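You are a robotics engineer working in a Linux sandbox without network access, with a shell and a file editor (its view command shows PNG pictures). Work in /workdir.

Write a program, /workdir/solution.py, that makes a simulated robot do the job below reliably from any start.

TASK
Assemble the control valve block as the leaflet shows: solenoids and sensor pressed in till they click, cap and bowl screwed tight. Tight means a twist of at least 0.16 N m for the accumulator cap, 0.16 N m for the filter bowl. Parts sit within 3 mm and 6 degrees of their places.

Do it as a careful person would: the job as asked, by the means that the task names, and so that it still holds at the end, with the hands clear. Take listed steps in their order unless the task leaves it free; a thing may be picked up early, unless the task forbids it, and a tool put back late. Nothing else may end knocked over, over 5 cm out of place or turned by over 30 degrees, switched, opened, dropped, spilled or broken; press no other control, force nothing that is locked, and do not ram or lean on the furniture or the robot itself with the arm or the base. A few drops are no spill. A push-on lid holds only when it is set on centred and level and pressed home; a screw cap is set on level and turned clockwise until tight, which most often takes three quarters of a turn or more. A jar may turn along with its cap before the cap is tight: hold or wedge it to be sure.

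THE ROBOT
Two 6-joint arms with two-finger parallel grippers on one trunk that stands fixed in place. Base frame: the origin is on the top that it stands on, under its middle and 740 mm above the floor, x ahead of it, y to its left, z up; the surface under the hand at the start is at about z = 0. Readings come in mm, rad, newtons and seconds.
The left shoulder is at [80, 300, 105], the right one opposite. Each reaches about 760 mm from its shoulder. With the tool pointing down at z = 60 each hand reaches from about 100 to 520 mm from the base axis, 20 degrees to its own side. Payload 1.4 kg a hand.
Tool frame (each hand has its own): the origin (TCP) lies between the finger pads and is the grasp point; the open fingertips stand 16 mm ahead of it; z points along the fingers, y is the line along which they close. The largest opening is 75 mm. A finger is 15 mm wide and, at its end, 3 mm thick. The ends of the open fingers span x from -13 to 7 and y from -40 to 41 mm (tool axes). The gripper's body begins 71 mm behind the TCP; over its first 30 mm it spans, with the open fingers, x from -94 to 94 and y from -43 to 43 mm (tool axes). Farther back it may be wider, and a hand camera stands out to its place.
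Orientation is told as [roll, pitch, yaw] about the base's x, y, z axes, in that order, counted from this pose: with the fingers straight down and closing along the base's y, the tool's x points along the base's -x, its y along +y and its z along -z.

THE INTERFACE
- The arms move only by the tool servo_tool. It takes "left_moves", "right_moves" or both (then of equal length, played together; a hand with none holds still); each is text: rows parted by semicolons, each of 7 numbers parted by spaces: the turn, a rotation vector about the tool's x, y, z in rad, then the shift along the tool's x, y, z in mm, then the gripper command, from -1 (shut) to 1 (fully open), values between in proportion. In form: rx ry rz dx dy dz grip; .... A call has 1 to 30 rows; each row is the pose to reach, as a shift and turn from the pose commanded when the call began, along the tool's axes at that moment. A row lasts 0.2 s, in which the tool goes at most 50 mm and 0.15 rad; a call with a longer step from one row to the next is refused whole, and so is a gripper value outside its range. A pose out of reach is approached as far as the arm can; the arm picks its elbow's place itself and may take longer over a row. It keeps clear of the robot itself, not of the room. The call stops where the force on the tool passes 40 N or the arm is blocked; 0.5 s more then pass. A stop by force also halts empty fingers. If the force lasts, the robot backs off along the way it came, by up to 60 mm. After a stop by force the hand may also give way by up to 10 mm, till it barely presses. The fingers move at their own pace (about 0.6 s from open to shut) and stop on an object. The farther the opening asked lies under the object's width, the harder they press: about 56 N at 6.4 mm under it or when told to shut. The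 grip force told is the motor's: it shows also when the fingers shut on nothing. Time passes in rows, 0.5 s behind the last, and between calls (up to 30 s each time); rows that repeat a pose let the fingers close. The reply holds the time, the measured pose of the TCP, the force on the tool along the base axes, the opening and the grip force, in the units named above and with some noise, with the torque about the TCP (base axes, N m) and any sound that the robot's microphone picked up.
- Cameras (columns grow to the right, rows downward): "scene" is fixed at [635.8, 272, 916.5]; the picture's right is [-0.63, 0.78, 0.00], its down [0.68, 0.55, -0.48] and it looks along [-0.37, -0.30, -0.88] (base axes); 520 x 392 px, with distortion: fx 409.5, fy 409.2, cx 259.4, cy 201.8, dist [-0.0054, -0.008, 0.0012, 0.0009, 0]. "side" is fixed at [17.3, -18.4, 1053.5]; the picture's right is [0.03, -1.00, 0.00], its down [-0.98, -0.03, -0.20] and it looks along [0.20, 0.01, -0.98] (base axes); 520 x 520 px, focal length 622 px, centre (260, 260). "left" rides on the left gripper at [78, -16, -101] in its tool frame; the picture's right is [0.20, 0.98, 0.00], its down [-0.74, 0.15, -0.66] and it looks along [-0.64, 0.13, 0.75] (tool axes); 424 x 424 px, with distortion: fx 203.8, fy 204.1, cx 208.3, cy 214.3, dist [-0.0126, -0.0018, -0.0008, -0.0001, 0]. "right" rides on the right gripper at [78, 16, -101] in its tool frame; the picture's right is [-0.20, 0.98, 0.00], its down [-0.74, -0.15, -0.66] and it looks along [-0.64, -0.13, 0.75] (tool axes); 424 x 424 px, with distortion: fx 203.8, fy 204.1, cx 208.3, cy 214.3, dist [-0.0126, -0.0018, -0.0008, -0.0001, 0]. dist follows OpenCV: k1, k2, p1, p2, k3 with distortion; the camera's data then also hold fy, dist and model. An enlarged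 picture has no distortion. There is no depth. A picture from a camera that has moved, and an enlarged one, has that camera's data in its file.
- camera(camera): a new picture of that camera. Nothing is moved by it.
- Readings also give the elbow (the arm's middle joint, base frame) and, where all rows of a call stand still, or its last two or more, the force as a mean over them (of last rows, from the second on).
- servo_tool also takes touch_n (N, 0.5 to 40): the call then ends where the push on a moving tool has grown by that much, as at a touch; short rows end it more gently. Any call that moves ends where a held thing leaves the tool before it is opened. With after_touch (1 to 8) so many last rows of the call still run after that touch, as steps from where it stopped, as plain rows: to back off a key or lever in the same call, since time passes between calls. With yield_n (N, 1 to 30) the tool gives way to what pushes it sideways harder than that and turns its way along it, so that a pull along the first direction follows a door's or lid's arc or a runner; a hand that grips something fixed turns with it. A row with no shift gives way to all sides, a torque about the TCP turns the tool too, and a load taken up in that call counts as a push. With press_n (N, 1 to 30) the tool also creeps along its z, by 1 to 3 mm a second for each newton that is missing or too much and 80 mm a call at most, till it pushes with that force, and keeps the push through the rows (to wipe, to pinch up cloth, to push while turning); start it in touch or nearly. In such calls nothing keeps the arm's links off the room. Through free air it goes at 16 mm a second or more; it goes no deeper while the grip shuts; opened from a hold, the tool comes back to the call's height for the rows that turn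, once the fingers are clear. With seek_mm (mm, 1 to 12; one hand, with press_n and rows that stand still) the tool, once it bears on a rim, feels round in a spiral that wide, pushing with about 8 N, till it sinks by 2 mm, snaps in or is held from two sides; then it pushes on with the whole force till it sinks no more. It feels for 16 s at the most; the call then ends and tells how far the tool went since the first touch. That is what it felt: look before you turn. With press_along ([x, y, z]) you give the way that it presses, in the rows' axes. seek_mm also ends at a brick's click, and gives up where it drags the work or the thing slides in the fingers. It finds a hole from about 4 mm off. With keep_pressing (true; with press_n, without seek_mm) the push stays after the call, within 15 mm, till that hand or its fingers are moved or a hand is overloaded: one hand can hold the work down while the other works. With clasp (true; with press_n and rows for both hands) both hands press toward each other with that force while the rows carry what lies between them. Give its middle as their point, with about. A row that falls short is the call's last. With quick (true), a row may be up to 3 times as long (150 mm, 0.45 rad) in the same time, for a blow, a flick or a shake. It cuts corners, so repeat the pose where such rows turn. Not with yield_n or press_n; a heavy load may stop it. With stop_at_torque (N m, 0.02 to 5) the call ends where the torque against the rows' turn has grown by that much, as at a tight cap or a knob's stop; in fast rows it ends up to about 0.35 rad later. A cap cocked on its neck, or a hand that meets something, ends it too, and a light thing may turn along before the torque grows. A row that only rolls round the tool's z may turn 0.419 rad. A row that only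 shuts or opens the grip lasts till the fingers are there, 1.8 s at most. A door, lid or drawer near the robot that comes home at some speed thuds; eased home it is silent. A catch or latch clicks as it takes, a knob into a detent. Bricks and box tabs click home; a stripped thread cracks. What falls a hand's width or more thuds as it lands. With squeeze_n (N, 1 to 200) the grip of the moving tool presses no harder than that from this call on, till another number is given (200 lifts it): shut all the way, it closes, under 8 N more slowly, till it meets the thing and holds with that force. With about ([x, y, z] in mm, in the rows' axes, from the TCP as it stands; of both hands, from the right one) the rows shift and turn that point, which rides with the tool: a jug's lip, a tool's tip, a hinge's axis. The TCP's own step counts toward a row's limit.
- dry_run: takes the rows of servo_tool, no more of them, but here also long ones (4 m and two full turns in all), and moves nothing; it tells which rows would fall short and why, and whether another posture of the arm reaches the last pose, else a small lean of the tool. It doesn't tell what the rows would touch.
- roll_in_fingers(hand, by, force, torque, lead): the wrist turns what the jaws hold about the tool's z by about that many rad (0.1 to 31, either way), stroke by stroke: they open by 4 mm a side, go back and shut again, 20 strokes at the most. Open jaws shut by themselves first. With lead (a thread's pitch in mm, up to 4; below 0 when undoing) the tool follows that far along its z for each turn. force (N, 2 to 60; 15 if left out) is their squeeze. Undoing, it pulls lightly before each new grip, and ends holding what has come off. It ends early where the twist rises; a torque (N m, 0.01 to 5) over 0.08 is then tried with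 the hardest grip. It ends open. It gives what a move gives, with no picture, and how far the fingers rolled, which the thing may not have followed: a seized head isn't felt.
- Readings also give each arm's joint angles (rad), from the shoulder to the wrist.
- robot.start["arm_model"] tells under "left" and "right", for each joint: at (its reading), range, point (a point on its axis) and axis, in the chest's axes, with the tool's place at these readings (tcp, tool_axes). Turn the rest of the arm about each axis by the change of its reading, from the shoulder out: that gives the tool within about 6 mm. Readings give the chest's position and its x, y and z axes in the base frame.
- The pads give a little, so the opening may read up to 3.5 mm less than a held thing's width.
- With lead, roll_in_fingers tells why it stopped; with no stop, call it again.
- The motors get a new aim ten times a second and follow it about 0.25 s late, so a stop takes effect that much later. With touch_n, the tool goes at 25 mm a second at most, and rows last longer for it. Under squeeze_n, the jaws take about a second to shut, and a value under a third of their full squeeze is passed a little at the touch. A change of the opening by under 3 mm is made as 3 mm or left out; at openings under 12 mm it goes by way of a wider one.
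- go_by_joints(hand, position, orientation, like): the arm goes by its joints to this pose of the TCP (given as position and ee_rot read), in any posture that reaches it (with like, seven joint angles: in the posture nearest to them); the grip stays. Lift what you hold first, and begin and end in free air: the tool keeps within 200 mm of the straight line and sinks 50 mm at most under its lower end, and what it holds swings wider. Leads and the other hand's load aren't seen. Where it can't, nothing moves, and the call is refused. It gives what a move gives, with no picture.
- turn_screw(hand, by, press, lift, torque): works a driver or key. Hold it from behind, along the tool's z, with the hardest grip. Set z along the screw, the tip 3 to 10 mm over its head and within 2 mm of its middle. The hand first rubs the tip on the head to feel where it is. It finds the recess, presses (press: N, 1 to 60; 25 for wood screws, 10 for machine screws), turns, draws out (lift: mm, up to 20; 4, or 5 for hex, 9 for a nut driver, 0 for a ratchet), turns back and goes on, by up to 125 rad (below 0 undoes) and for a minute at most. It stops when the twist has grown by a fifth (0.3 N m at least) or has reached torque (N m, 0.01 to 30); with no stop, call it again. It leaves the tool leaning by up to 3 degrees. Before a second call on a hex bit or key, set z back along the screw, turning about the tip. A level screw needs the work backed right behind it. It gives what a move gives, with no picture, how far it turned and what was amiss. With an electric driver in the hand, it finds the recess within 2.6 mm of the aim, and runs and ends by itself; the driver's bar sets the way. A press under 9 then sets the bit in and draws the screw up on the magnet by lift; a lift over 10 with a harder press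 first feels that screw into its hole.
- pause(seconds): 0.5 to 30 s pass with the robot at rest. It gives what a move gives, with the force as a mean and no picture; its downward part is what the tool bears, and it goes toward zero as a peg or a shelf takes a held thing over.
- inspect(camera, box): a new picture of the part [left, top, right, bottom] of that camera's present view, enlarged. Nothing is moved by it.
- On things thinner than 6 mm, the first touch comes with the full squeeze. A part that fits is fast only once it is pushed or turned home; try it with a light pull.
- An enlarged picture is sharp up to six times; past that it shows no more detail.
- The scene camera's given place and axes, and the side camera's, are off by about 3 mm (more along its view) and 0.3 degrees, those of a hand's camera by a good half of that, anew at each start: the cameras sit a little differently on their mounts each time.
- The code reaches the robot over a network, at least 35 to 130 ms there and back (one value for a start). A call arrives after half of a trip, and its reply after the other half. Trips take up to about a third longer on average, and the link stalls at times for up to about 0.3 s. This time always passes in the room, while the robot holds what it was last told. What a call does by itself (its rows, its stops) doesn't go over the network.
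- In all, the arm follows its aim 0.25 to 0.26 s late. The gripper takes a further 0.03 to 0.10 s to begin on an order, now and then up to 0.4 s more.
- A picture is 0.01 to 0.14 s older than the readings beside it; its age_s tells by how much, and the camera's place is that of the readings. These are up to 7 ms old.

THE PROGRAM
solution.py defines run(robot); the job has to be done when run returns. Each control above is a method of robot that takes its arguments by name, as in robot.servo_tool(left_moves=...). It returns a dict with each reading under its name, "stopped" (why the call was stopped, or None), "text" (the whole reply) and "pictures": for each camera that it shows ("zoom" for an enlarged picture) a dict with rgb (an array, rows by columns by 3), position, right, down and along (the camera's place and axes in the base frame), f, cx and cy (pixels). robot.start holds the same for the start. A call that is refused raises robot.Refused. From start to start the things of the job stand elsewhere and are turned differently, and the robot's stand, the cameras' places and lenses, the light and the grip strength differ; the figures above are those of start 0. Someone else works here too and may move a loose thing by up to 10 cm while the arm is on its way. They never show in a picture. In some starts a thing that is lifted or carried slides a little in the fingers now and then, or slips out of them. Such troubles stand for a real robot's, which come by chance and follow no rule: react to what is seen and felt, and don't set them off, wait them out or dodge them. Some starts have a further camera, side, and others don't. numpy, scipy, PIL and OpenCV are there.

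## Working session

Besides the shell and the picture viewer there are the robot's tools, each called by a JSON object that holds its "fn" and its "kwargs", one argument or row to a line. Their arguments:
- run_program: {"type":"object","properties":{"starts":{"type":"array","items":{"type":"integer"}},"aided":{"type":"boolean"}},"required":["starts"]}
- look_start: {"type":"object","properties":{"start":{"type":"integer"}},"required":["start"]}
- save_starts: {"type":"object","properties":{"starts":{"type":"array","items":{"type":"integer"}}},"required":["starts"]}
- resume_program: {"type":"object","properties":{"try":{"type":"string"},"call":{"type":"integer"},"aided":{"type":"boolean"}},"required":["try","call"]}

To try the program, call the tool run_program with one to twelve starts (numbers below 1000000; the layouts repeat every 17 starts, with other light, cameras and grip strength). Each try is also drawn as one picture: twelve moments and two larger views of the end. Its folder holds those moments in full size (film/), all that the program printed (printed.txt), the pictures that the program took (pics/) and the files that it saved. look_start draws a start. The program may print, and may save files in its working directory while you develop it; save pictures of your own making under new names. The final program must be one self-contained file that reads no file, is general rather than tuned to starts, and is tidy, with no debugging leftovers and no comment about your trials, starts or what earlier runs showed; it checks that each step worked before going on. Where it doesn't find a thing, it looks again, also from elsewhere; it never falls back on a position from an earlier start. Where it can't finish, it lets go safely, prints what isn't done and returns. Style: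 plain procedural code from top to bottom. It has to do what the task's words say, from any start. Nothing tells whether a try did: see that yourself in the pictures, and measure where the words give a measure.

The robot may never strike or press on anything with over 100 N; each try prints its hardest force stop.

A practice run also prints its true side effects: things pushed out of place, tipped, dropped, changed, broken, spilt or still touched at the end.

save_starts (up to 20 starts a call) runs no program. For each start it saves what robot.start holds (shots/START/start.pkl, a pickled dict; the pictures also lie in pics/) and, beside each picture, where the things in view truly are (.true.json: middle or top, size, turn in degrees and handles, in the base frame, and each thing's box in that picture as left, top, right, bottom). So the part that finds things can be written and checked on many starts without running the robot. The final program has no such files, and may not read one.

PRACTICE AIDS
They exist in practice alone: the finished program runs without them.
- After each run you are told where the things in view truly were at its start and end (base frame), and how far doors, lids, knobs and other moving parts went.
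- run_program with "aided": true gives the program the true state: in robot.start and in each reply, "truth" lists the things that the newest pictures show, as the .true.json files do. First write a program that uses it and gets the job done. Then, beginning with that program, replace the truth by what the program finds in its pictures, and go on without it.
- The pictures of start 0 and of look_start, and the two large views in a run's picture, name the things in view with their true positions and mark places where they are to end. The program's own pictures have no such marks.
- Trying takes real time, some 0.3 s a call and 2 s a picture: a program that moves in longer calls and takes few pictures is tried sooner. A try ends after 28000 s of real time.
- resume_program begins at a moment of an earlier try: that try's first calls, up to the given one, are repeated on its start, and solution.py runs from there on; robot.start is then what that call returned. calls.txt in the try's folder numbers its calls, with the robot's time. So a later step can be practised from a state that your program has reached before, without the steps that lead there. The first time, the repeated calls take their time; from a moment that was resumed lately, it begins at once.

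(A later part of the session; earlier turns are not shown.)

View /tmp/a.png

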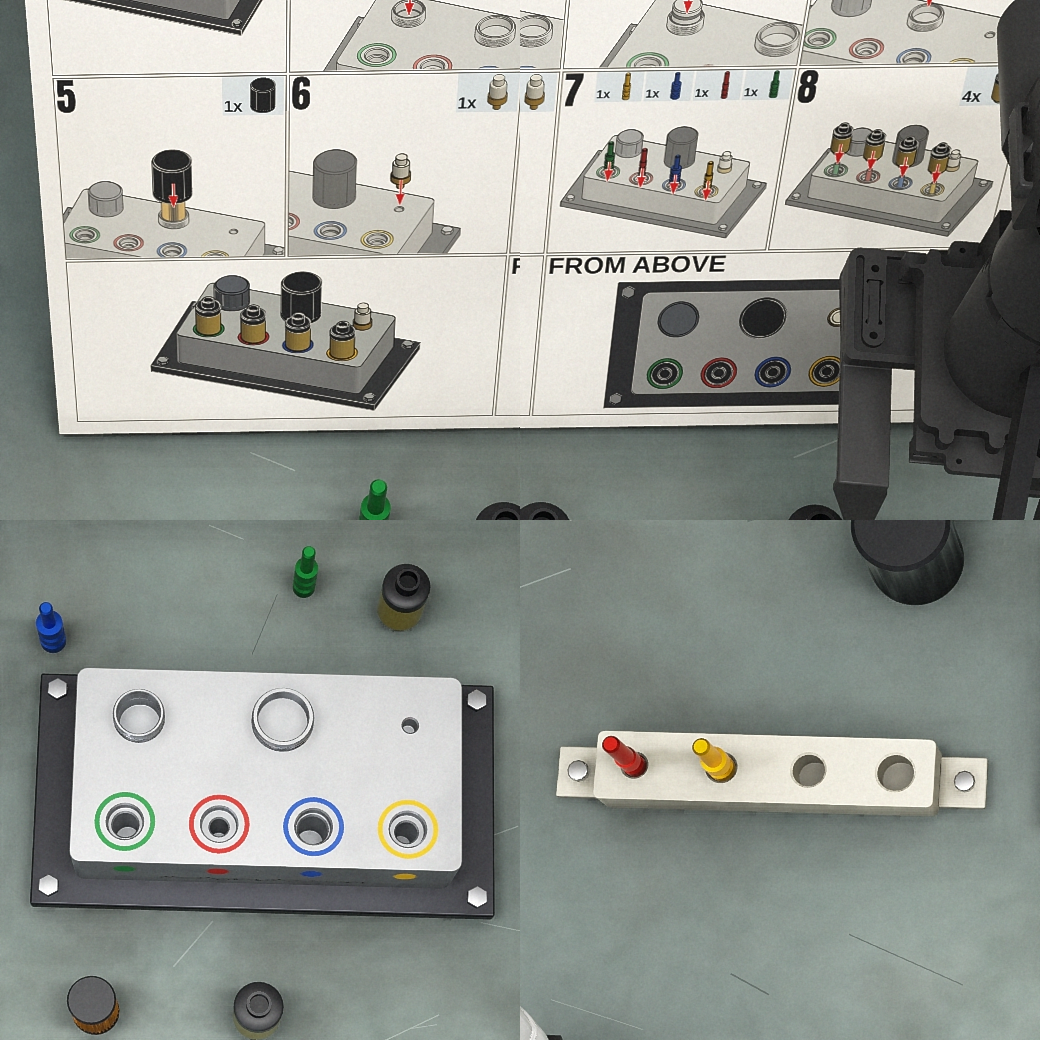

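View /tmp/b.png

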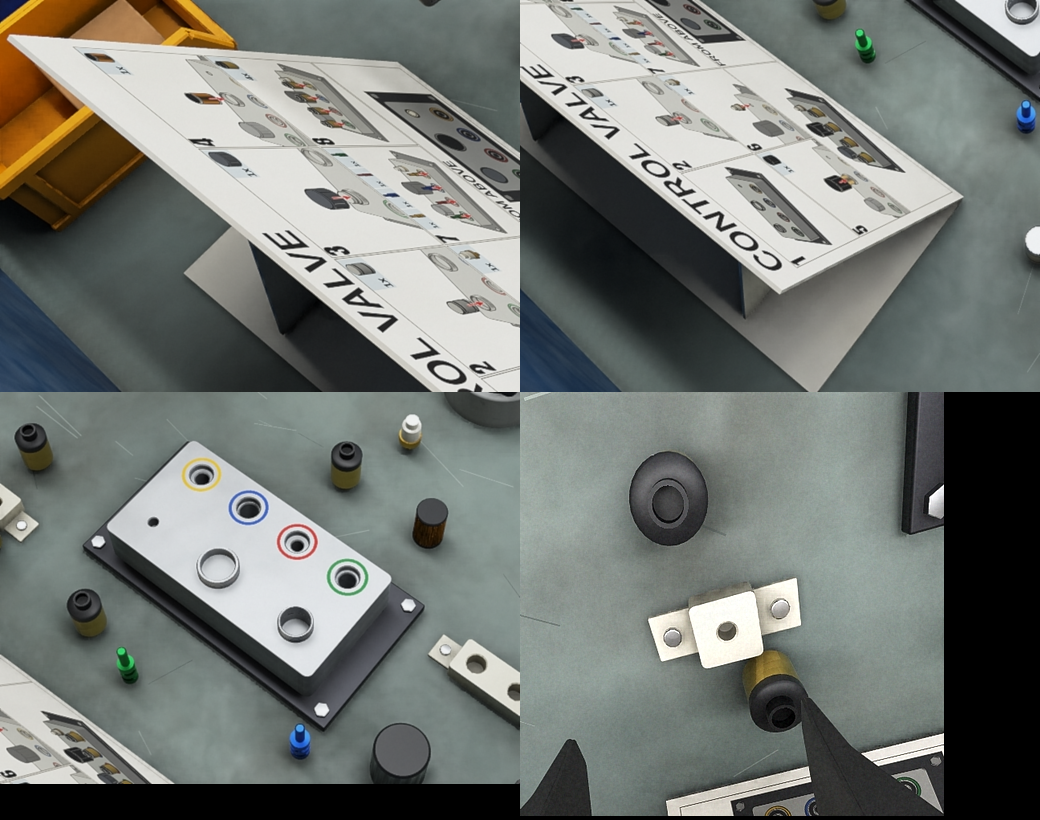

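View /tmp/side0.png

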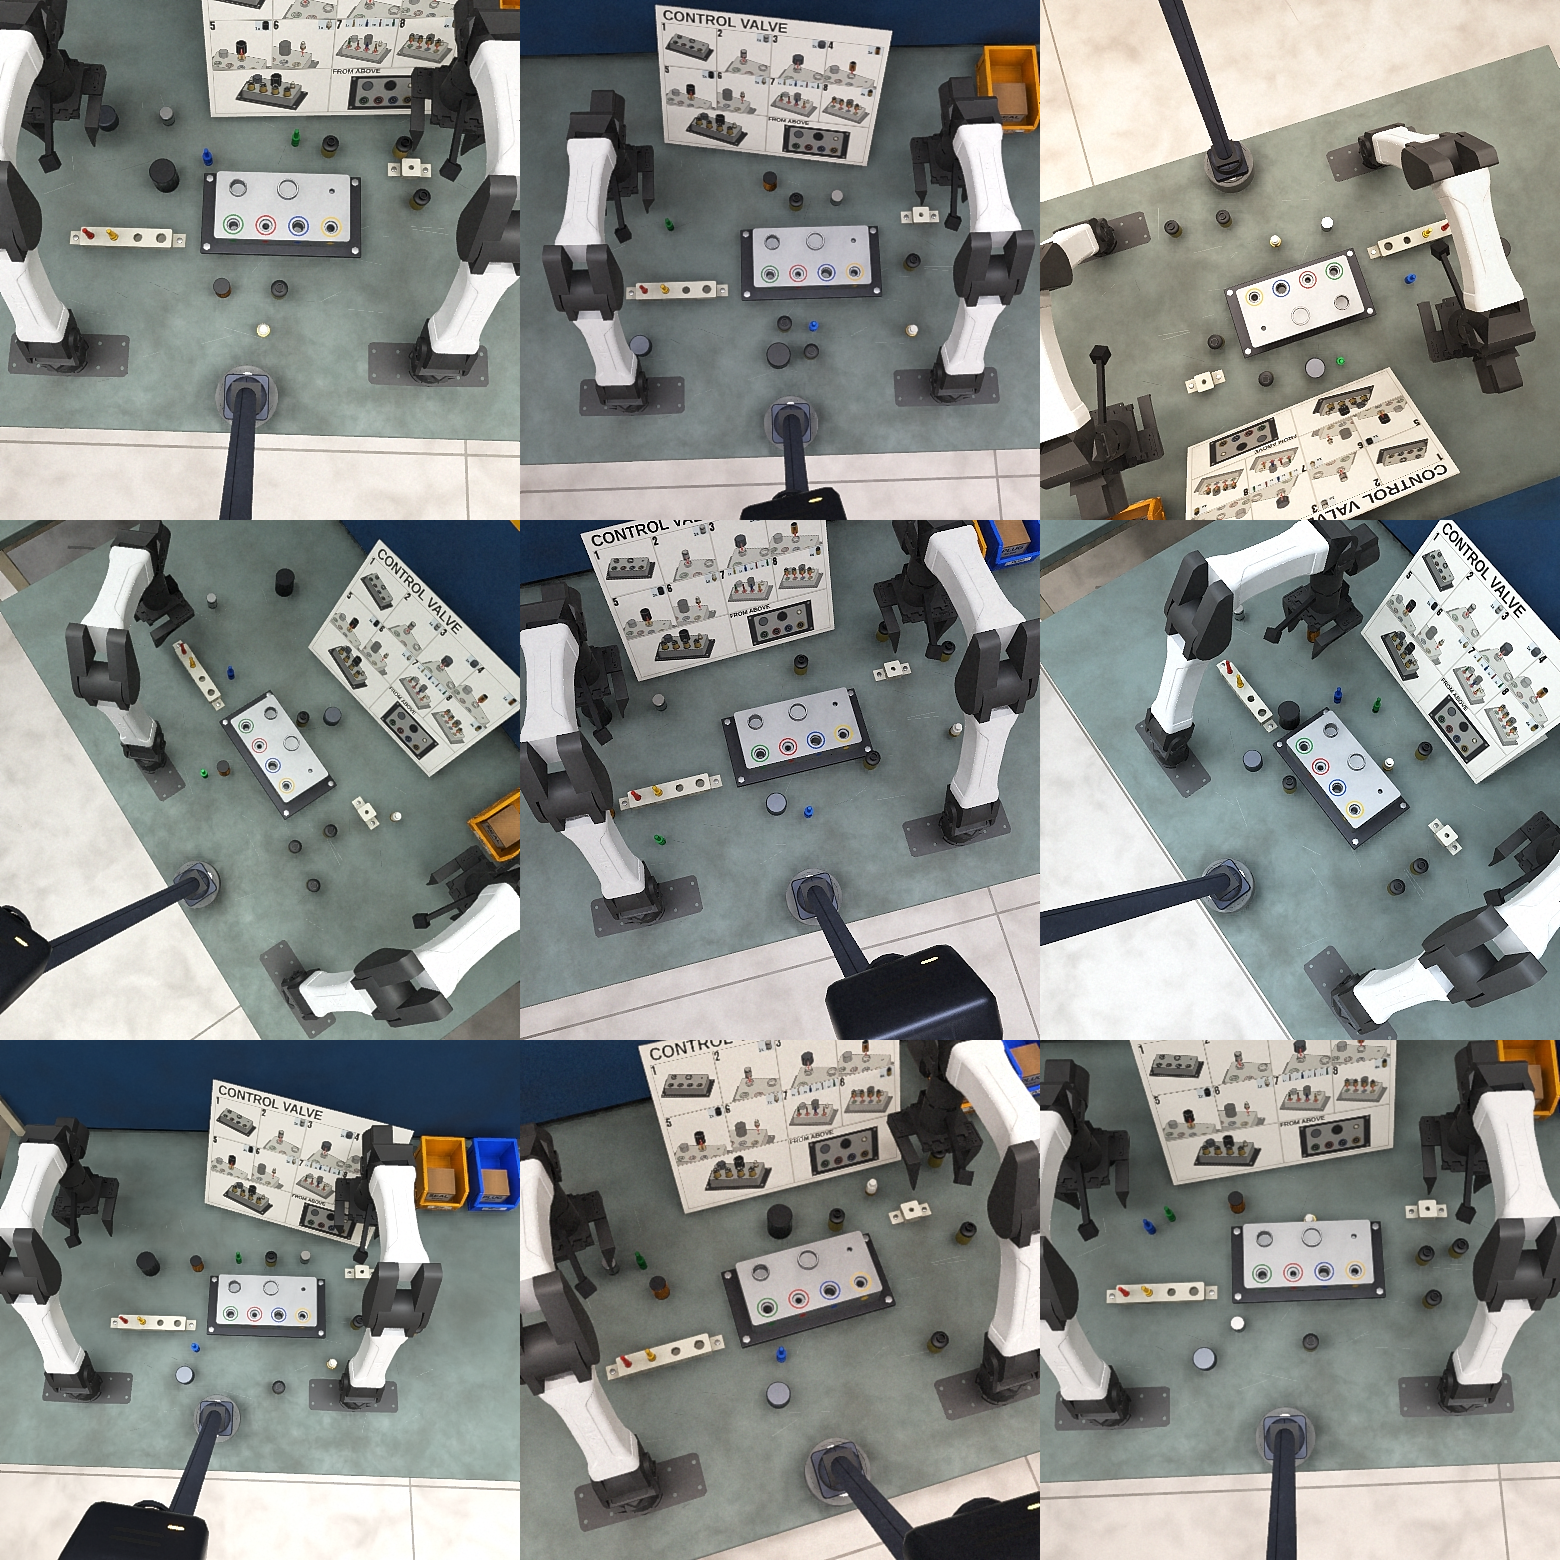

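```bash
cd /workdir; cat > solution.py <<'EOF'
import numpy as np
from PIL import Image
def run(robot):
    def z(cam, box, name):
        r = robot.inspect(camera=cam, box=box)
        p = r['pictures']['zoom']
        Image.fromarray(p['rgb']).save(name+'.png')
    z('side',[135,15,225,105],'l1')
    z('side',[205,20,295,110],'l2')
    z('side',[280,30,370,120],'l3')
    z('side',[135,70,225,160],'l4')
    z('side',[200,75,290,165],'l5')
    z('side',[275,80,365,170],'l6')
EOF
python3 - <<'EOF'
import json,pickle,numpy as np
for i in range(17):
    T={}
    things=[]
    for c in ['scene','side','left','right']:
        for t in json.load(open(f'shots/{i}/pics/000_{c}.true.json'))['things']:
            k=(t['name'],tuple(t['centre']))
            T.setdefault(k,t)
    s=pickle.load(open(f'shots/{i}/start.pkl','rb'))
    print(i,'scene',s['pictures']['scene']['position'],s['pictures']['scene']['f'],'side',s['pictures']['side']['position'],s['pictures']['side']['f'], s['left_position'], s['right_position'])
    print('   ',' | '.join(f"{k[0].replace('valve spool','').replace('accumulator','').replace('shift ','').replace('filter','').replace('pressure','').strip()} {int(k[1][0])},{int(k[1][1])}"+(f",{int(k[1][2])}" if 'spool' in k[0] or 'sensor' in k[0] else '')+(f" yaw{t['yaw']}" if k[0]=='leaflet' else '')+(f" TILT{t['tilt']}" if t['tilt'] else '') for k,t in sorted(T.items()) if 'box' not in k[0]))
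EOF
```

```text
0 scene [635.8 272.  916.5] 409.5 side [  17.3  -18.4 1053.5] 622.3 [397.4, 297.4, 113.5] [398.0, -296.9, 120.2]
    cap 478,267 | piston 483,157 | blue 406,82,28 | bowl 369,154 | cartridge 176,47 | green 445,-72,28 | leaflet 595,-125 yaw-87.0 | sensor 108,-24,22 | red 260,275,32 | solenoid 175,-48 | solenoid 339,-286 | solenoid 431,-131 | solenoid 433,-258 | small seal bin 653,-470 | yellow 260,235,32
1 scene [-222.2 -381.4  826.7] 498.0 side [ -21.9   21.  1385.8] 714.3 [397.4, 296.8, 113.4] [398.3, -297.2, 120.3]
    cap 154,283 | piston 440,-107 | blue 181,-50,28 | bowl 126,19 | cartridge 477,26 | green 392,228,28 | leaflet 639,20 yaw-99.0 | sensor 167,-238,22 | red 260,275,32 | solenoid 131,-43 | solenoid 186,6 | solenoid 300,-247 | solenoid 431,-25 | small seal bin 653,-470 | yellow 260,235,32
2 scene [-179.8 -319.5  912.2] 425.9 side [ 404.6   18.9 1076.1] 531.1 [398.2, 297.9, 108.8] [396.1, -296.8, 122.5]
    cap 442,38 | piston 178,152 | blue 336,274,28 | bowl 335,453 | cartridge 526,359 | green 445,89,28 | sensor 179,41,22 | red 260,375,32 | solenoid 91,-147 | solenoid 103,-43 | solenoid 335,-129 | solenoid 432,-57 | small seal bin 653,-370 | yellow 260,335,32
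3 scene [-200.2 -483.   771.4] 534.0 side [ 121.5  -61.4 1122.8] 495.6 [207.6, 518.9, 113.4] [397.5, -297.0, 121.1]
    cap 465,152 | piston 387,553 | blue 324,368,28 | bowl 559,492 | cartridge 186,184 | green 143,198,28 | sensor 446,-119,22 | red 260,475,32 | solenoid 208,-140 | solenoid 221,-50 | solenoid 305,-65 | solenoid 400,181 | small seal bin 653,-270 | yellow 260,435,32
4 scene [-177.6 -481.9  877.7] 460.4 side [ -47.5   75.5 1063.5] 563.7 [397.0, 297.3, 112.8] [397.9, -297.3, 119.9]
    cap 185,23 | piston 442,199 | blue 155,-32,28 | bowl 449,321 | cartridge 247,341 | green 170,249,28 | leaflet 609,28 yaw-88.0 | sensor 242,-353,22 | red 260,275,32 | solenoid 222,-175 | solenoid 408,-387 | solenoid 450,-94 | solenoid 481,-278 | small seal bin 653,-470 | yellow 260,235,32
5 scene [-473.2 -540.1  946.8] 534.0 side [  54.5 -159.2 1017.9] 512.7 [397.7, 296.9, 112.9] [398.6, -297.2, 120.0]
    cap 183,180 | piston 360,487 | blue 411,189,28 | bowl 300,213 | cartridge 463,344 | green 463,122,28 | leaflet 634,71 yaw-94.0 | sensor 399,6,22 | red 260,375,32 | solenoid 212,91 | solenoid 253,-192 | solenoid 314,-189 | solenoid 474,-15 | small seal bin 653,-370 | yellow 260,335,32
6 scene [ 17.1 483.4 838.4] 450.7 side [ -18.7  -94.1 1041.2] 453.5 [397.9, 296.8, 102.3] [399.2, -297.2, 128.2]
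    cap 92,79 | piston 382,-189 | blue 154,59,28 | bowl 350,185 | cartridge 356,70 | green 373,-29,28 | leaflet 563,-163 yaw-105.0 | sensor 127,-250,22 | red 210,225,32 | solenoid 70,-131 | solenoid 213,-439 | solenoid 223,-310 | solenoid 372,-107 | small seal bin 603,-520 | yellow 210,185,32
7 scene [-934.6 1402.6 1232.3] 534.0 side [ -62.9  109.9 1012.9] 621.0 [397.4, 296.9, 107.2] [398.5, -296.6, 118.9]
    cap 142,52 | piston 444,270 | blue 204,29,28 | bowl 440,-37 | cartridge 377,196 | green 435,216,28 | leaflet 610,-89 yaw-90.0 | sensor 460,-218,22 | red 260,275,32 | solenoid 150,-225 | solenoid 325,-348 | solenoid 415,-136 | solenoid 489,-358 | small seal bin 653,-470 | yellow 260,235,32
8 scene [ 2.0000e-01 -7.0470e+02  1.2097e+03] 534.0 side [  15.   -23.5 1080.6] 609.5 [396.1, 297.0, 113.0] [397.7, -297.0, 120.6]
    cap 139,137 | piston 197,77 | blue 382,235,28 | bowl 533,325 | cartridge 423,76 | green 405,198,28 | leaflet 594,0 yaw-82.0 | sensor 384,-57,22 TILT13 | red 260,275,32 | solenoid 159,-49 | solenoid 228,-267 | solenoid 308,-260 | solenoid 319,-322 | small seal bin 653,-470 | yellow 260,235,32
9 scene [ -585.4 -1003.2  1168.3] 534.0 side [ 112.  -119.9 1055.2] 437.6 [396.9, 297.2, 113.9] [397.8, -296.9, 121.1]
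    cap 356,262 | piston 448,189 | blue 225,84,28 | bowl 470,97 | cartridge 456,287 | green 140,223,28 | sensor 378,-319,22 | red 260,375,32 | solenoid 137,-40 | solenoid 160,-253 | solenoid 188,20 | solenoid 334,-196 | small seal bin 653,-370 | yellow 260,335,32
10 scene [-124.6  441.3  828.9] 533.7 side [ -66.8 -283.2 1062.1] 506.5 [395.6, 297.1, 113.4] [397.5, -297.2, 120.6]
    cap 73,-95 | piston 175,-98 | blue 420,-9,28 | bowl 358,110 | cartridge 87,26 | green 232,125,28 | leaflet 602,-66 yaw-78.0 | sensor 232,-388,22 | red 260,175,32 | solenoid 91,-455 | solenoid 161,-205 | solenoid 322,-325 | solenoid 376,-519 | small seal bin 653,-570 | yellow 260,135,32
11 scene [254.7 907.  714.1] 399.7 side [ -27.7  397.1 1044.4] 511.2 [396.9, 296.8, 113.1] [397.9, -296.6, 119.5]
    cap 127,185 | piston 116,417 | blue 182,335,28 | bowl 453,382 | cartridge 447,515 | green 195,185,28 | leaflet 626,251 yaw-87.0 | sensor 207,54,22 | red 260,575,32 | solenoid 256,-31 | solenoid 281,37 | solenoid 285,-125 | solenoid 402,-43 | small plug bin 653,-300 | yellow 260,535,32
12 scene [-277.8  431.2  779. ] 490.0 side [ 135.2 -208.  1100.9] 557.3 [397.6, 297.4, 101.9] [398.2, -296.7, 119.6]
    cap 144,69 | piston 111,185 | blue 339,106,28 | bowl 447,125 | cartridge 459,206 | green 415,-155,28 | leaflet 633,-130 yaw-82.0 | sensor 251,-370,22 | red 260,175,32 | solenoid 125,-168 | solenoid 169,-434 | solenoid 453,-234 | solenoid 481,-398 | small seal bin 653,-570 | yellow 260,135,32
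13 scene [-856.5  823.1 1155.1] 534.0 side [ -92.6   21.  1060.8] 714.3 [396.8, 297.5, 106.7] [397.6, -297.4, 120.6]
    cap 377,285 | piston 427,-110 | blue 125,207,28 | bowl 200,203 | cartridge 464,-58 | green 404,234,28 | leaflet 623,-63 yaw-83.0 | sensor 416,-64,22 | red 260,275,32 | solenoid 113,-98 | solenoid 152,11 | solenoid 164,-62 | solenoid 460,-352 | small seal bin 653,-470 | yellow 260,235,32
14 scene [ -73.8  814.  1036.4] 534.0 side [ -10.9  -45.8 1016.6] 559.0 [395.3, 297.2, 113.7] [398.1, -296.9, 120.5]
    cap 428,74 | piston 417,-133 | blue 333,316,28 | bowl 96,-77 | cartridge 245,330 | green 420,149,28 | leaflet 637,-41 yaw-86.0 | sensor 302,-194,22 | red 260,275,32 | solenoid 168,-200 | solenoid 260,-295 | solenoid 413,-325 | solenoid 491,-84 | small seal bin 653,-470 | yellow 260,235,32
15 scene [-520.7 -652.8  981.7] 534.0 side [  63.7   83.3 1126.3] 441.4 [396.2, 296.9, 119.0] [396.7, -296.8, 123.8]
    cap 433,355 | piston 353,249 | blue 328,-152,28 | bowl 453,144 | cartridge 458,50 | green 135,437,28 | sensor 233,2,22 | red 260,375,32 | solenoid 112,-143 | solenoid 201,88 | solenoid 310,-102 | solenoid 462,-219 | small plug bin 653,-500 | small seal bin 653,-370 | yellow 260,335,32
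16 scene [-415.3 -425.8  668. ] 392.7 side [-212.9  371.4 1398.6] 654.5 [396.4, 296.6, 113.0] [398.1, -296.6, 120.6]
    cap 373,360 | piston 468,279 | blue 383,457,28 | bowl 167,509 | cartridge 150,182 | green 105,457,28 | sensor 198,14,22 | red 260,475,32 | solenoid 107,11 | solenoid 139,-131 | solenoid 307,-185 | solenoid 340,-29 | small seal bin 653,-270 | yellow 260,435,32
```

{"fn": "run_program", "kwargs": {
  "starts": [1],
  "aided": true
}}

```text
start 1: the program ran to its end; ended at 1 s after 6 calls; force stops 0; side effects: none; picture: runs/003_start1/film.png
truly, at the start (base frame, mm): green valve spool middle [392.0, 228.0, 28.0], turned 86.0 degrees; red valve spool middle [260.0, 275.0, 32.0], turned -90.0 degrees; blue valve spool middle [181.0, -50.0, 28.0], turned 37.0 degrees; yellow valve spool middle [260.0, 235.0, 32.0], turned -90.0 degrees; accumulator piston middle [440.0, -107.0, 17.0], turned -96.0 degrees; filter cartridge middle [477.0, 26.0, 23.0], turned 7.0 degrees; shift solenoid middle [131.0, -43.0, 27.0], turned 178.0 degrees; shift solenoid middle [186.0, 6.0, 27.0], turned -8.0 degrees; shift solenoid middle [300.0, -247.0, 27.0], turned 148.0 degrees; shift solenoid middle [431.0, -25.0, 27.0], turned 94.0 degrees; accumulator cap middle [154.0, 283.0, 14.0], turned 144.0 degrees; filter bowl middle [126.0, 19.0, 26.0], turned 81.0 degrees; pressure sensor middle [167.0, -238.0, 22.0], turned 153.0 degrees; small seal box middle [635.0, -470.0, 24.0], turned -92.0 degrees; small seal bin middle [653.0, -470.0, 38.0], turned -91.0 degrees; leaflet middle [639.0, 20.0, 133.0], turned -99.0 degrees
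truly, at the end (base frame, mm): green valve spool middle [392.0, 228.0, 28.0], turned 86.0 degrees; red valve spool middle [260.0, 275.0, 32.0], turned -90.0 degrees; blue valve spool middle [181.0, -50.0, 28.0], turned 37.0 degrees; yellow valve spool middle [260.0, 235.0, 32.0], turned -90.0 degrees; accumulator piston middle [440.0, -107.0, 17.0], turned -96.0 degrees; filter cartridge middle [477.0, 26.0, 23.0], turned 7.0 degrees; shift solenoid middle [131.0, -43.0, 27.0], turned 178.0 degrees; shift solenoid middle [186.0, 6.0, 27.0], turned -8.0 degrees; shift solenoid middle [300.0, -247.0, 27.0], turned 148.0 degrees; shift solenoid middle [431.0, -25.0, 27.0], turned 94.0 degrees; accumulator cap middle [154.0, 283.0, 14.0], turned 144.0 degrees; filter bowl middle [126.0, 19.0, 26.0], turned 81.0 degrees; pressure sensor middle [167.0, -238.0, 22.0], turned 153.0 degrees; small seal box middle [635.0, -470.0, 24.0], turned -92.0 degrees; small seal bin middle [653.0, -470.0, 38.0], turned -91.0 degrees; leaflet middle [639.0, 20.0, 133.0], turned -99.0 degrees
```

View /tmp/side1.png

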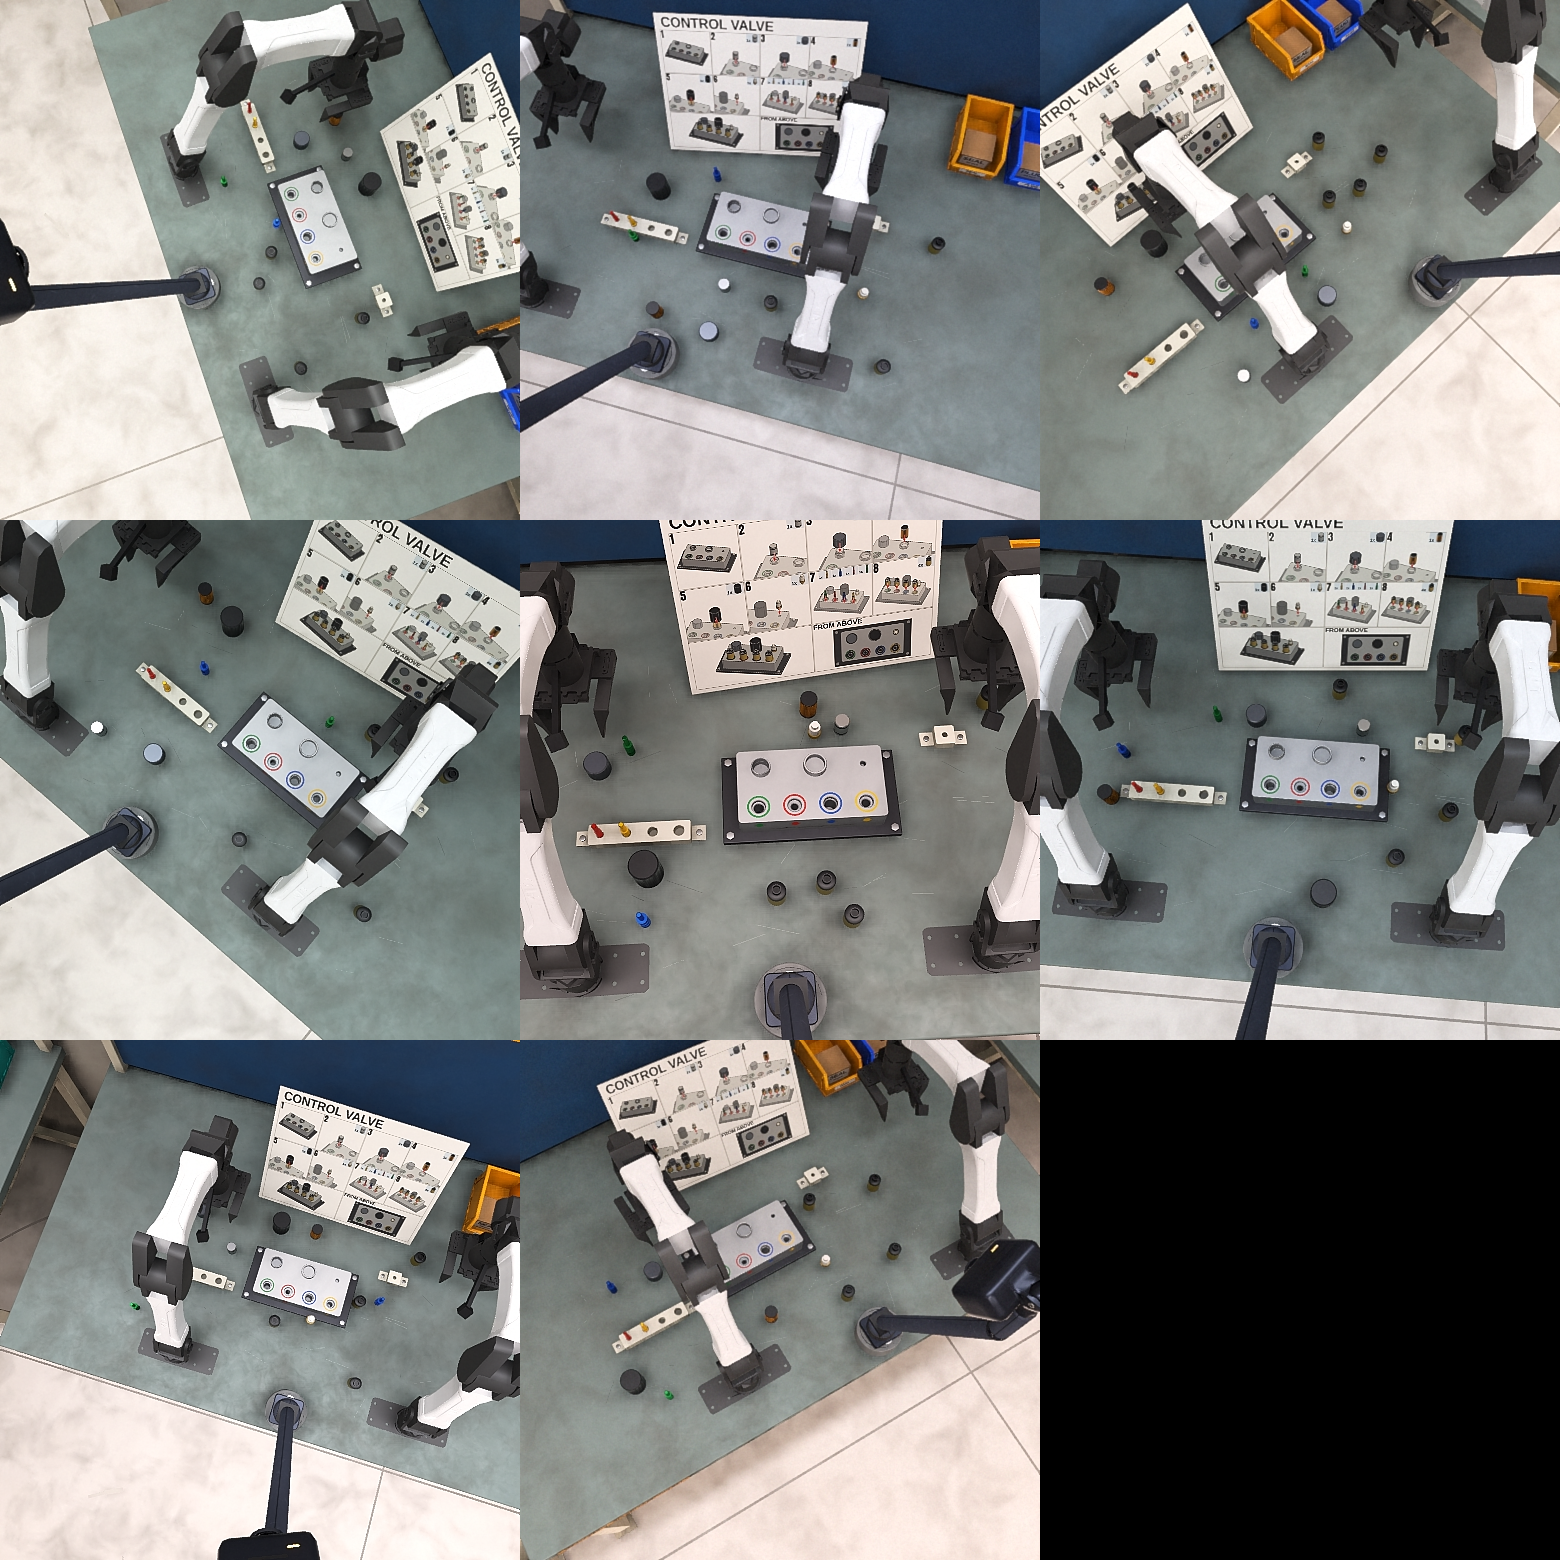

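```bash
cd /workdir/runs/003_start1; python3 -c "
from PIL import Image
W=Image.new('RGB',(1560,1040))
for j,n in enumerate(['l1','l2','l3','l4','l5','l6']):
    W.paste(Image.open(n+'.png'),((j%3)*520,(j//3)*520))
W.save('/tmp/a.png')
"
cd /workdir; python3 - <<'EOF'
from PIL import Image
ims=[Image.open(f'shots/{i}/pics/000_scene.png') for i in range(17)]
print([i.size for i in ims])
W=Image.new('RGB',(520*4,392*5))
for j,im in enumerate(ims):
    W.paste(im,((j%4)*520,(j//4)*392))
W.save(f'/tmp/scene.png')
EOF
```

```text
[(520, 392), (520, 392), (520, 392), (520, 392), (520, 392), (520, 392), (520, 392), (520, 392), (520, 392), (520, 392), (520, 392), (520, 392), (520, 392), (520, 392), (520, 392), (520, 392), (520, 392)]
```

View /tmp/a.png

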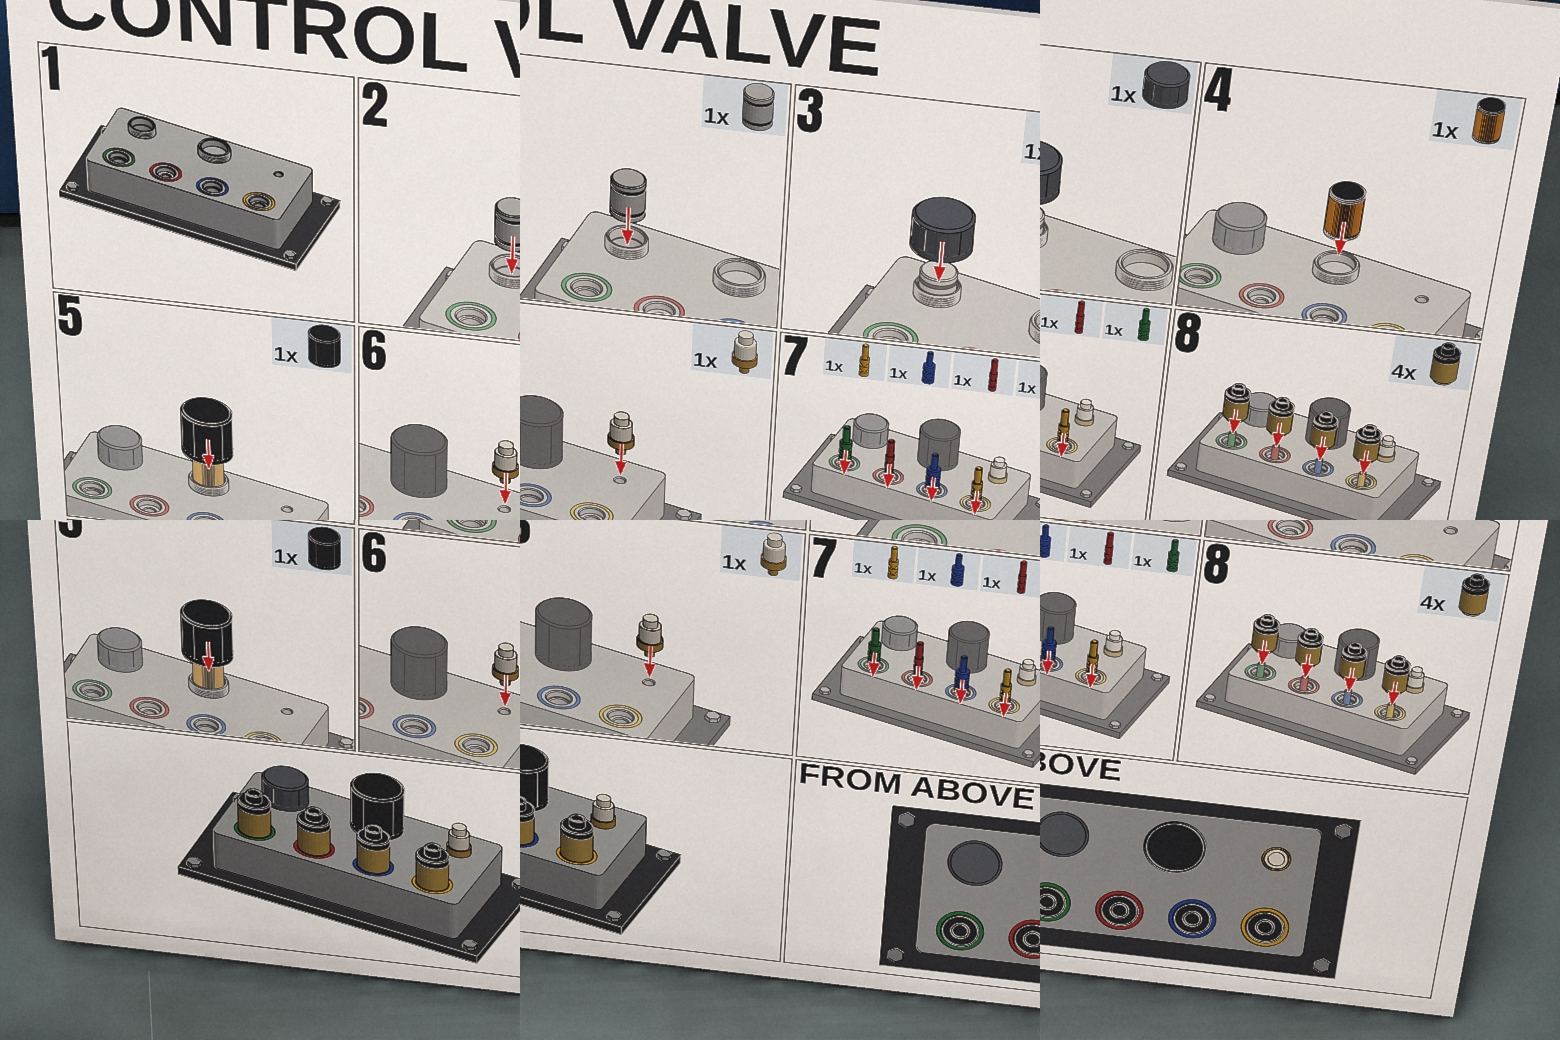

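View /tmp/scene.png

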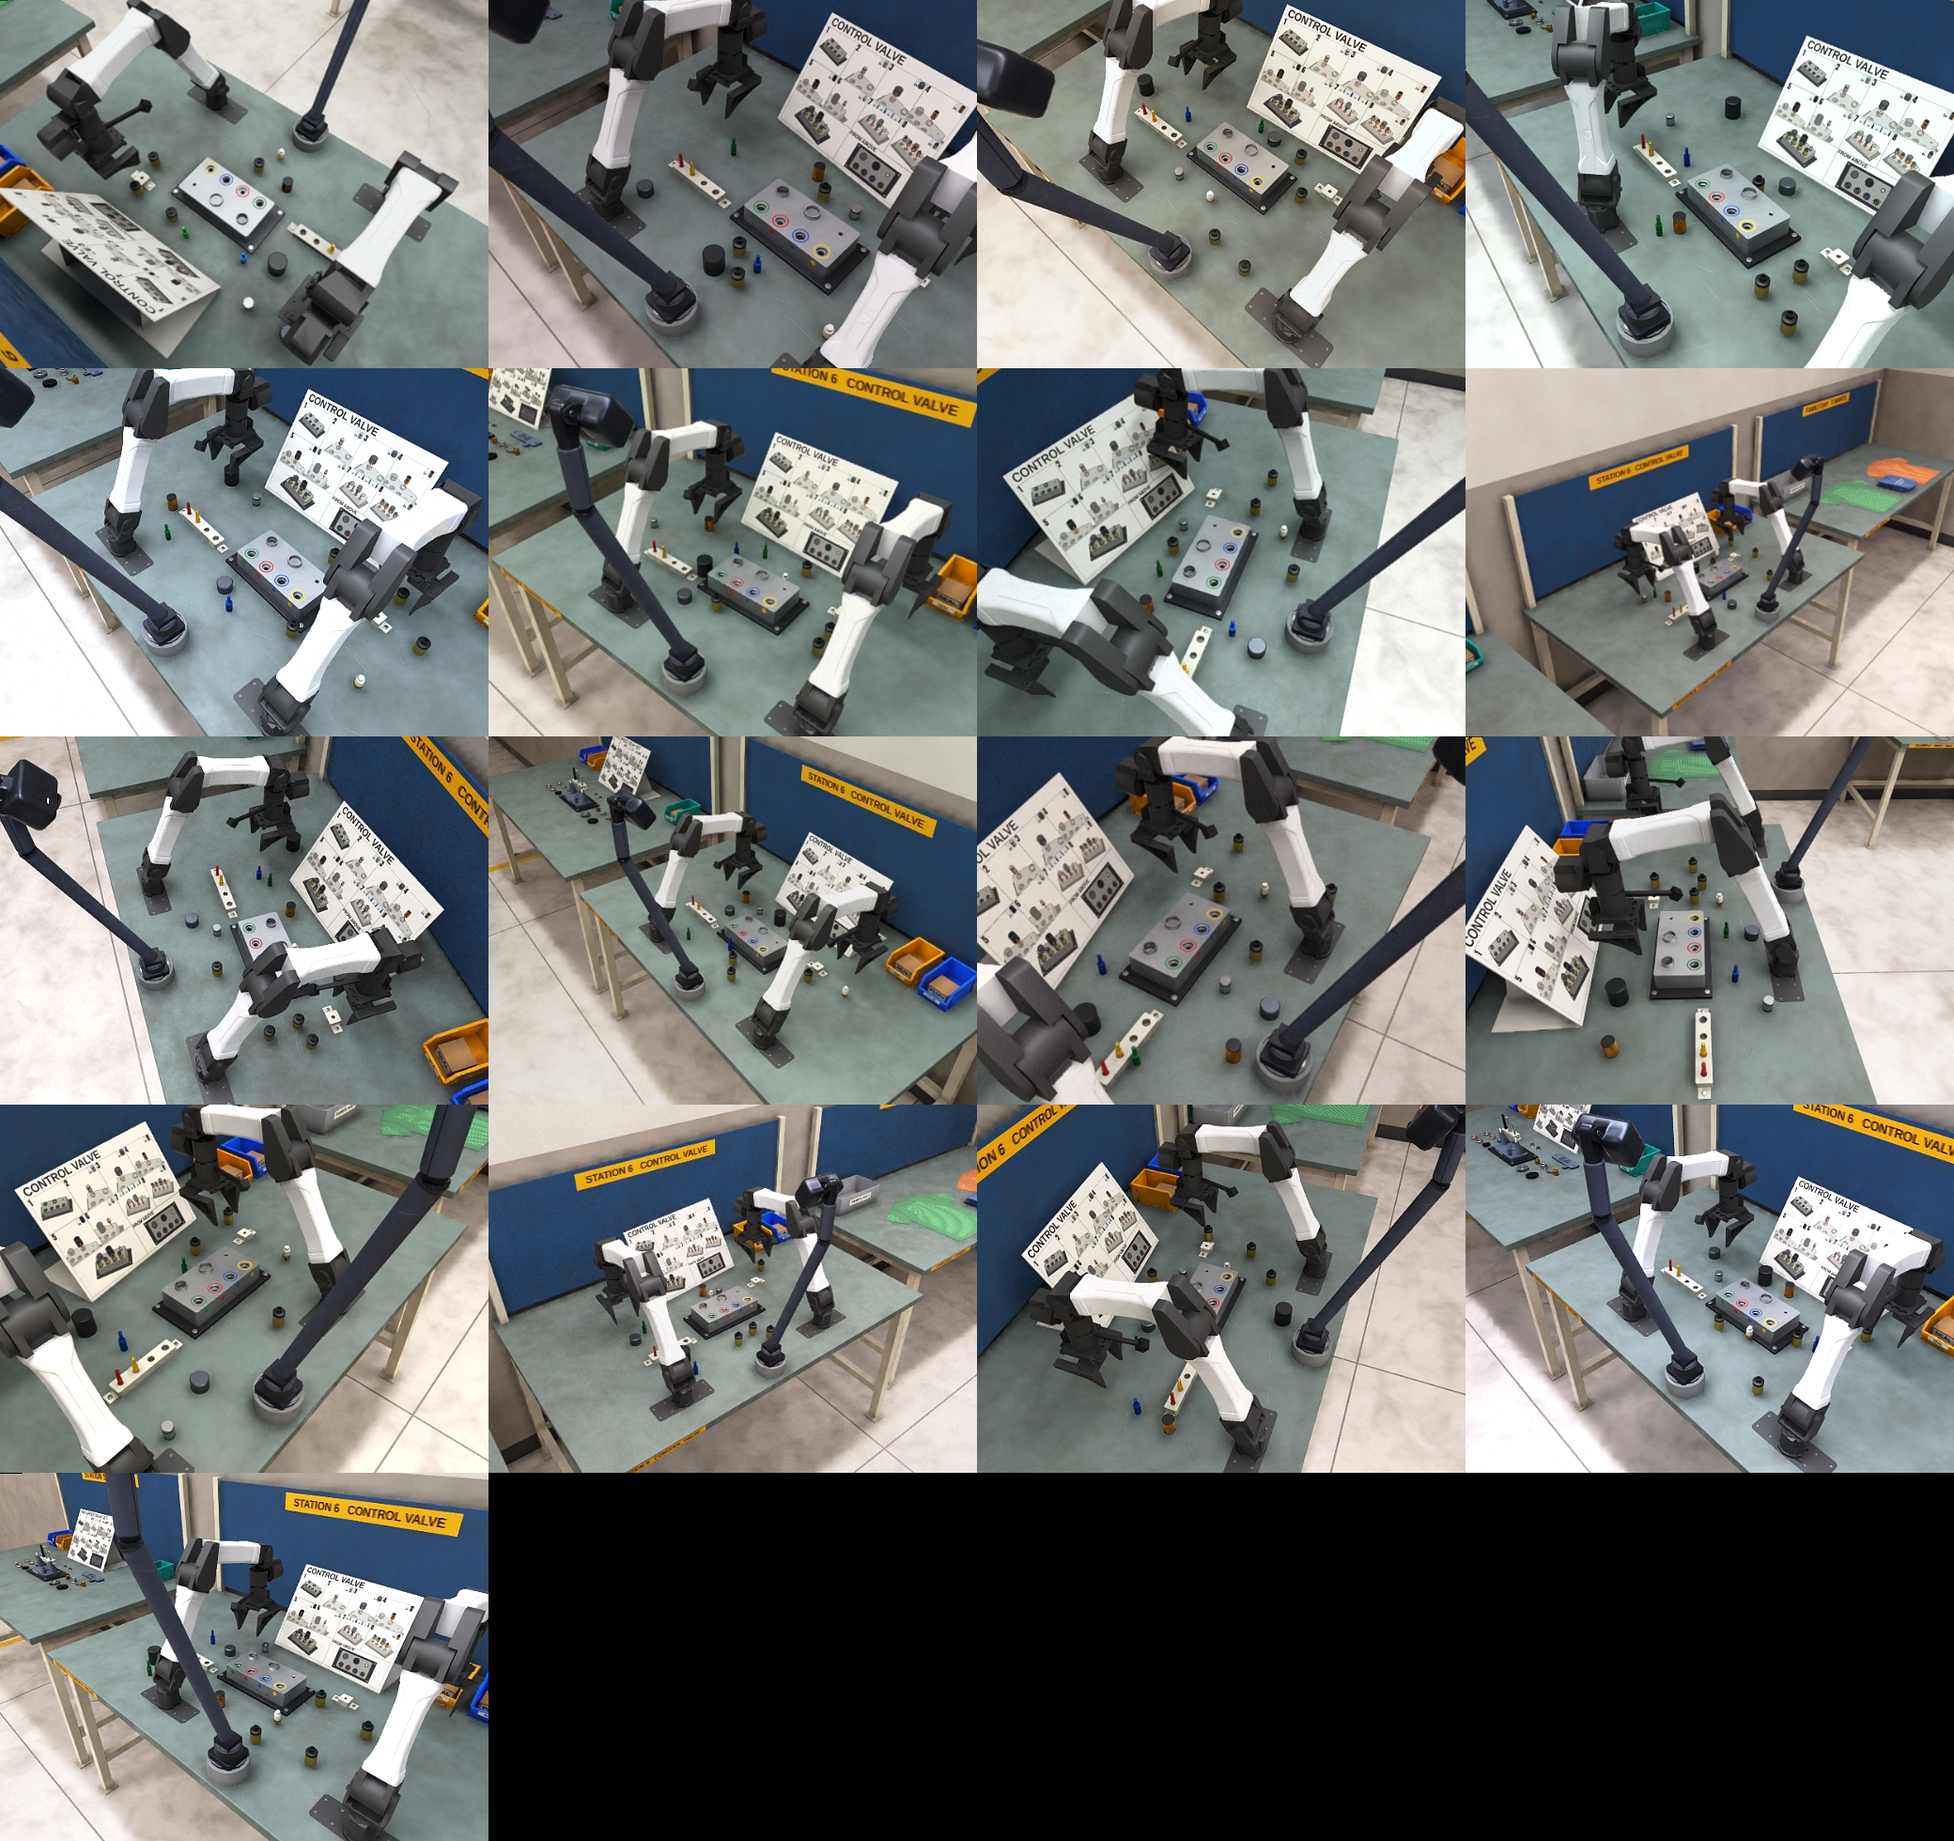

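{"fn": "look_start", "kwargs": {
  "start": 8
}}

```text
t: 0.0
left_position: [396.1, 297.0, 113.0]
left_ee_rot: [-0.002, 0.026, -0.002]
left_contact_force: [0.5, 0.2, 0.4]
left_wrist_torque: [-0.01, 0.03, 0.0]
left_grip_width: 75.1
left_grasp_force: 0.0
left_joint angles: [0.007, 0.449, 0.0, 1.325, 1.395, 1.569, 0.005]
left_elbow: [193.9, 299.1, 343.1]
right_position: [397.7, -297.0, 120.6]
right_ee_rot: [0.004, 0.031, 0.002]
right_contact_force: [0.2, -0.6, -0.5]
right_wrist_torque: [0.01, -0.02, 0.03]
right_grip_width: 75.1
right_grasp_force: 0.1
right_joint angles: [0.007, 0.463, 0.0, 1.276, 1.435, 1.567, 0.005]
right_elbow: [198.0, -299.0, 340.9]
chest position: [-0.1, -0.0, 105.0]
chest axes: [[1.0, 0.0, 0.0], [0.0, 1.0, 0.0], [0.0, 0.0, 1.0]]
pictures: runs/004_start8/pics/000_scene.png, runs/004_start8/pics/000_right.png, runs/004_start8/pics/000_left.png, runs/004_start8/pics/000_side.png
```

{"fn": "save_starts", "kwargs": {
  "starts": [17,18,19,20,21,22,23,24,25,26,27,28,29,30,31,32,33,1000,5001,90002]
}}

```text
shots/17: start.pkl, pics/000_scene.true.json, pics/000_right.true.json, pics/000_left.true.json, pics/000_side.true.json
shots/18: start.pkl, pics/000_scene.true.json, pics/000_right.true.json, pics/000_left.true.json, pics/000_side.true.json
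shots/19: start.pkl, pics/000_scene.true.json, pics/000_right.true.json, pics/000_left.true.json, pics/000_side.true.json
shots/20: start.pkl, pics/000_scene.true.json, pics/000_right.true.json, pics/000_left.true.json, pics/000_side.true.json
shots/21: start.pkl, pics/000_scene.true.json, pics/000_right.true.json, pics/000_left.true.json, pics/000_side.true.json
shots/22: start.pkl, pics/000_scene.true.json, pics/000_right.true.json, pics/000_left.true.json, pics/000_side.true.json
shots/23: start.pkl, pics/000_scene.true.json, pics/000_right.true.json, pics/000_left.true.json, pics/000_side.true.json
shots/24: start.pkl, pics/000_scene.true.json, pics/000_right.true.json, pics/000_left.true.json, pics/000_side.true.json
shots/25: start.pkl, pics/000_scene.true.json, pics/000_right.true.json, pics/000_left.true.json, pics/000_side.true.json
shots/26: start.pkl, pics/000_scene.true.json, pics/000_right.true.json, pics/000_left.true.json, pics/000_side.true.json
shots/27: start.pkl, pics/000_scene.true.json, pics/000_right.true.json, pics/000_left.true.json, pics/000_side.true.json
shots/28: start.pkl, pics/000_scene.true.json, pics/000_right.true.json, pics/000_left.true.json, pics/000_side.true.json
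shots/29: start.pkl, pics/000_scene.true.json, pics/000_right.true.json, pics/000_left.true.json, pics/000_side.true.json
shots/30: start.pkl, pics/000_scene.true.json, pics/000_right.true.json, pics/000_left.true.json, pics/000_side.true.json
shots/31: start.pkl, pics/000_scene.true.json, pics/000_right.true.json, pics/000_left.true.json, pics/000_side.true.json
shots/32: start.pkl, pics/000_scene.true.json, pics/000_right.true.json, pics/000_left.true.json, pics/000_side.true.json
shots/33: start.pkl, pics/000_scene.true.json, pics/000_right.true.json, pics/000_left.true.json, pics/000_side.true.json
shots/1000: start.pkl, pics/000_scene.true.json, pics/000_right.true.json, pics/000_left.true.json, pics/000_side.true.json
shots/5001: start.pkl, pics/000_scene.true.json, pics/000_right.true.json, pics/000_left.true.json, pics/000_side.true.json
shots/90002: start.pkl, pics/000_scene.true.json, pics/000_right.true.json, pics/000_left.true.json, pics/000_side.true.json
```

```bash
python3 -c "
import pkgutil
print(sorted(m.name for m in pkgutil.iter_modules() if 'site-packages' in str(m.module_finder)))
import cv2,numpy,scipy; print(cv2.__version__,numpy.__version__,scipy.__version__)"; which gcc g++ cc
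```

```text
['OpenGL', 'PIL', 'absl', 'etils', 'fsspec', 'glfw', 'importlib_resources', 'mujoco', 'numpy', 'scipy', 'typing_extensions', 'zipp']
4.12.0 2.3.5 1.16.1which: no gcc in (/usr/local/sbin:/usr/local/bin:/usr/sbin:/usr/bin:/sbin:/bin)
which: no g++ in (/usr/local/sbin:/usr/local/bin:/usr/sbin:/usr/bin:/sbin:/bin)
which: no cc in (/usr/local/sbin:/usr/local/bin:/usr/sbin:/usr/bin:/sbin:/bin)
```

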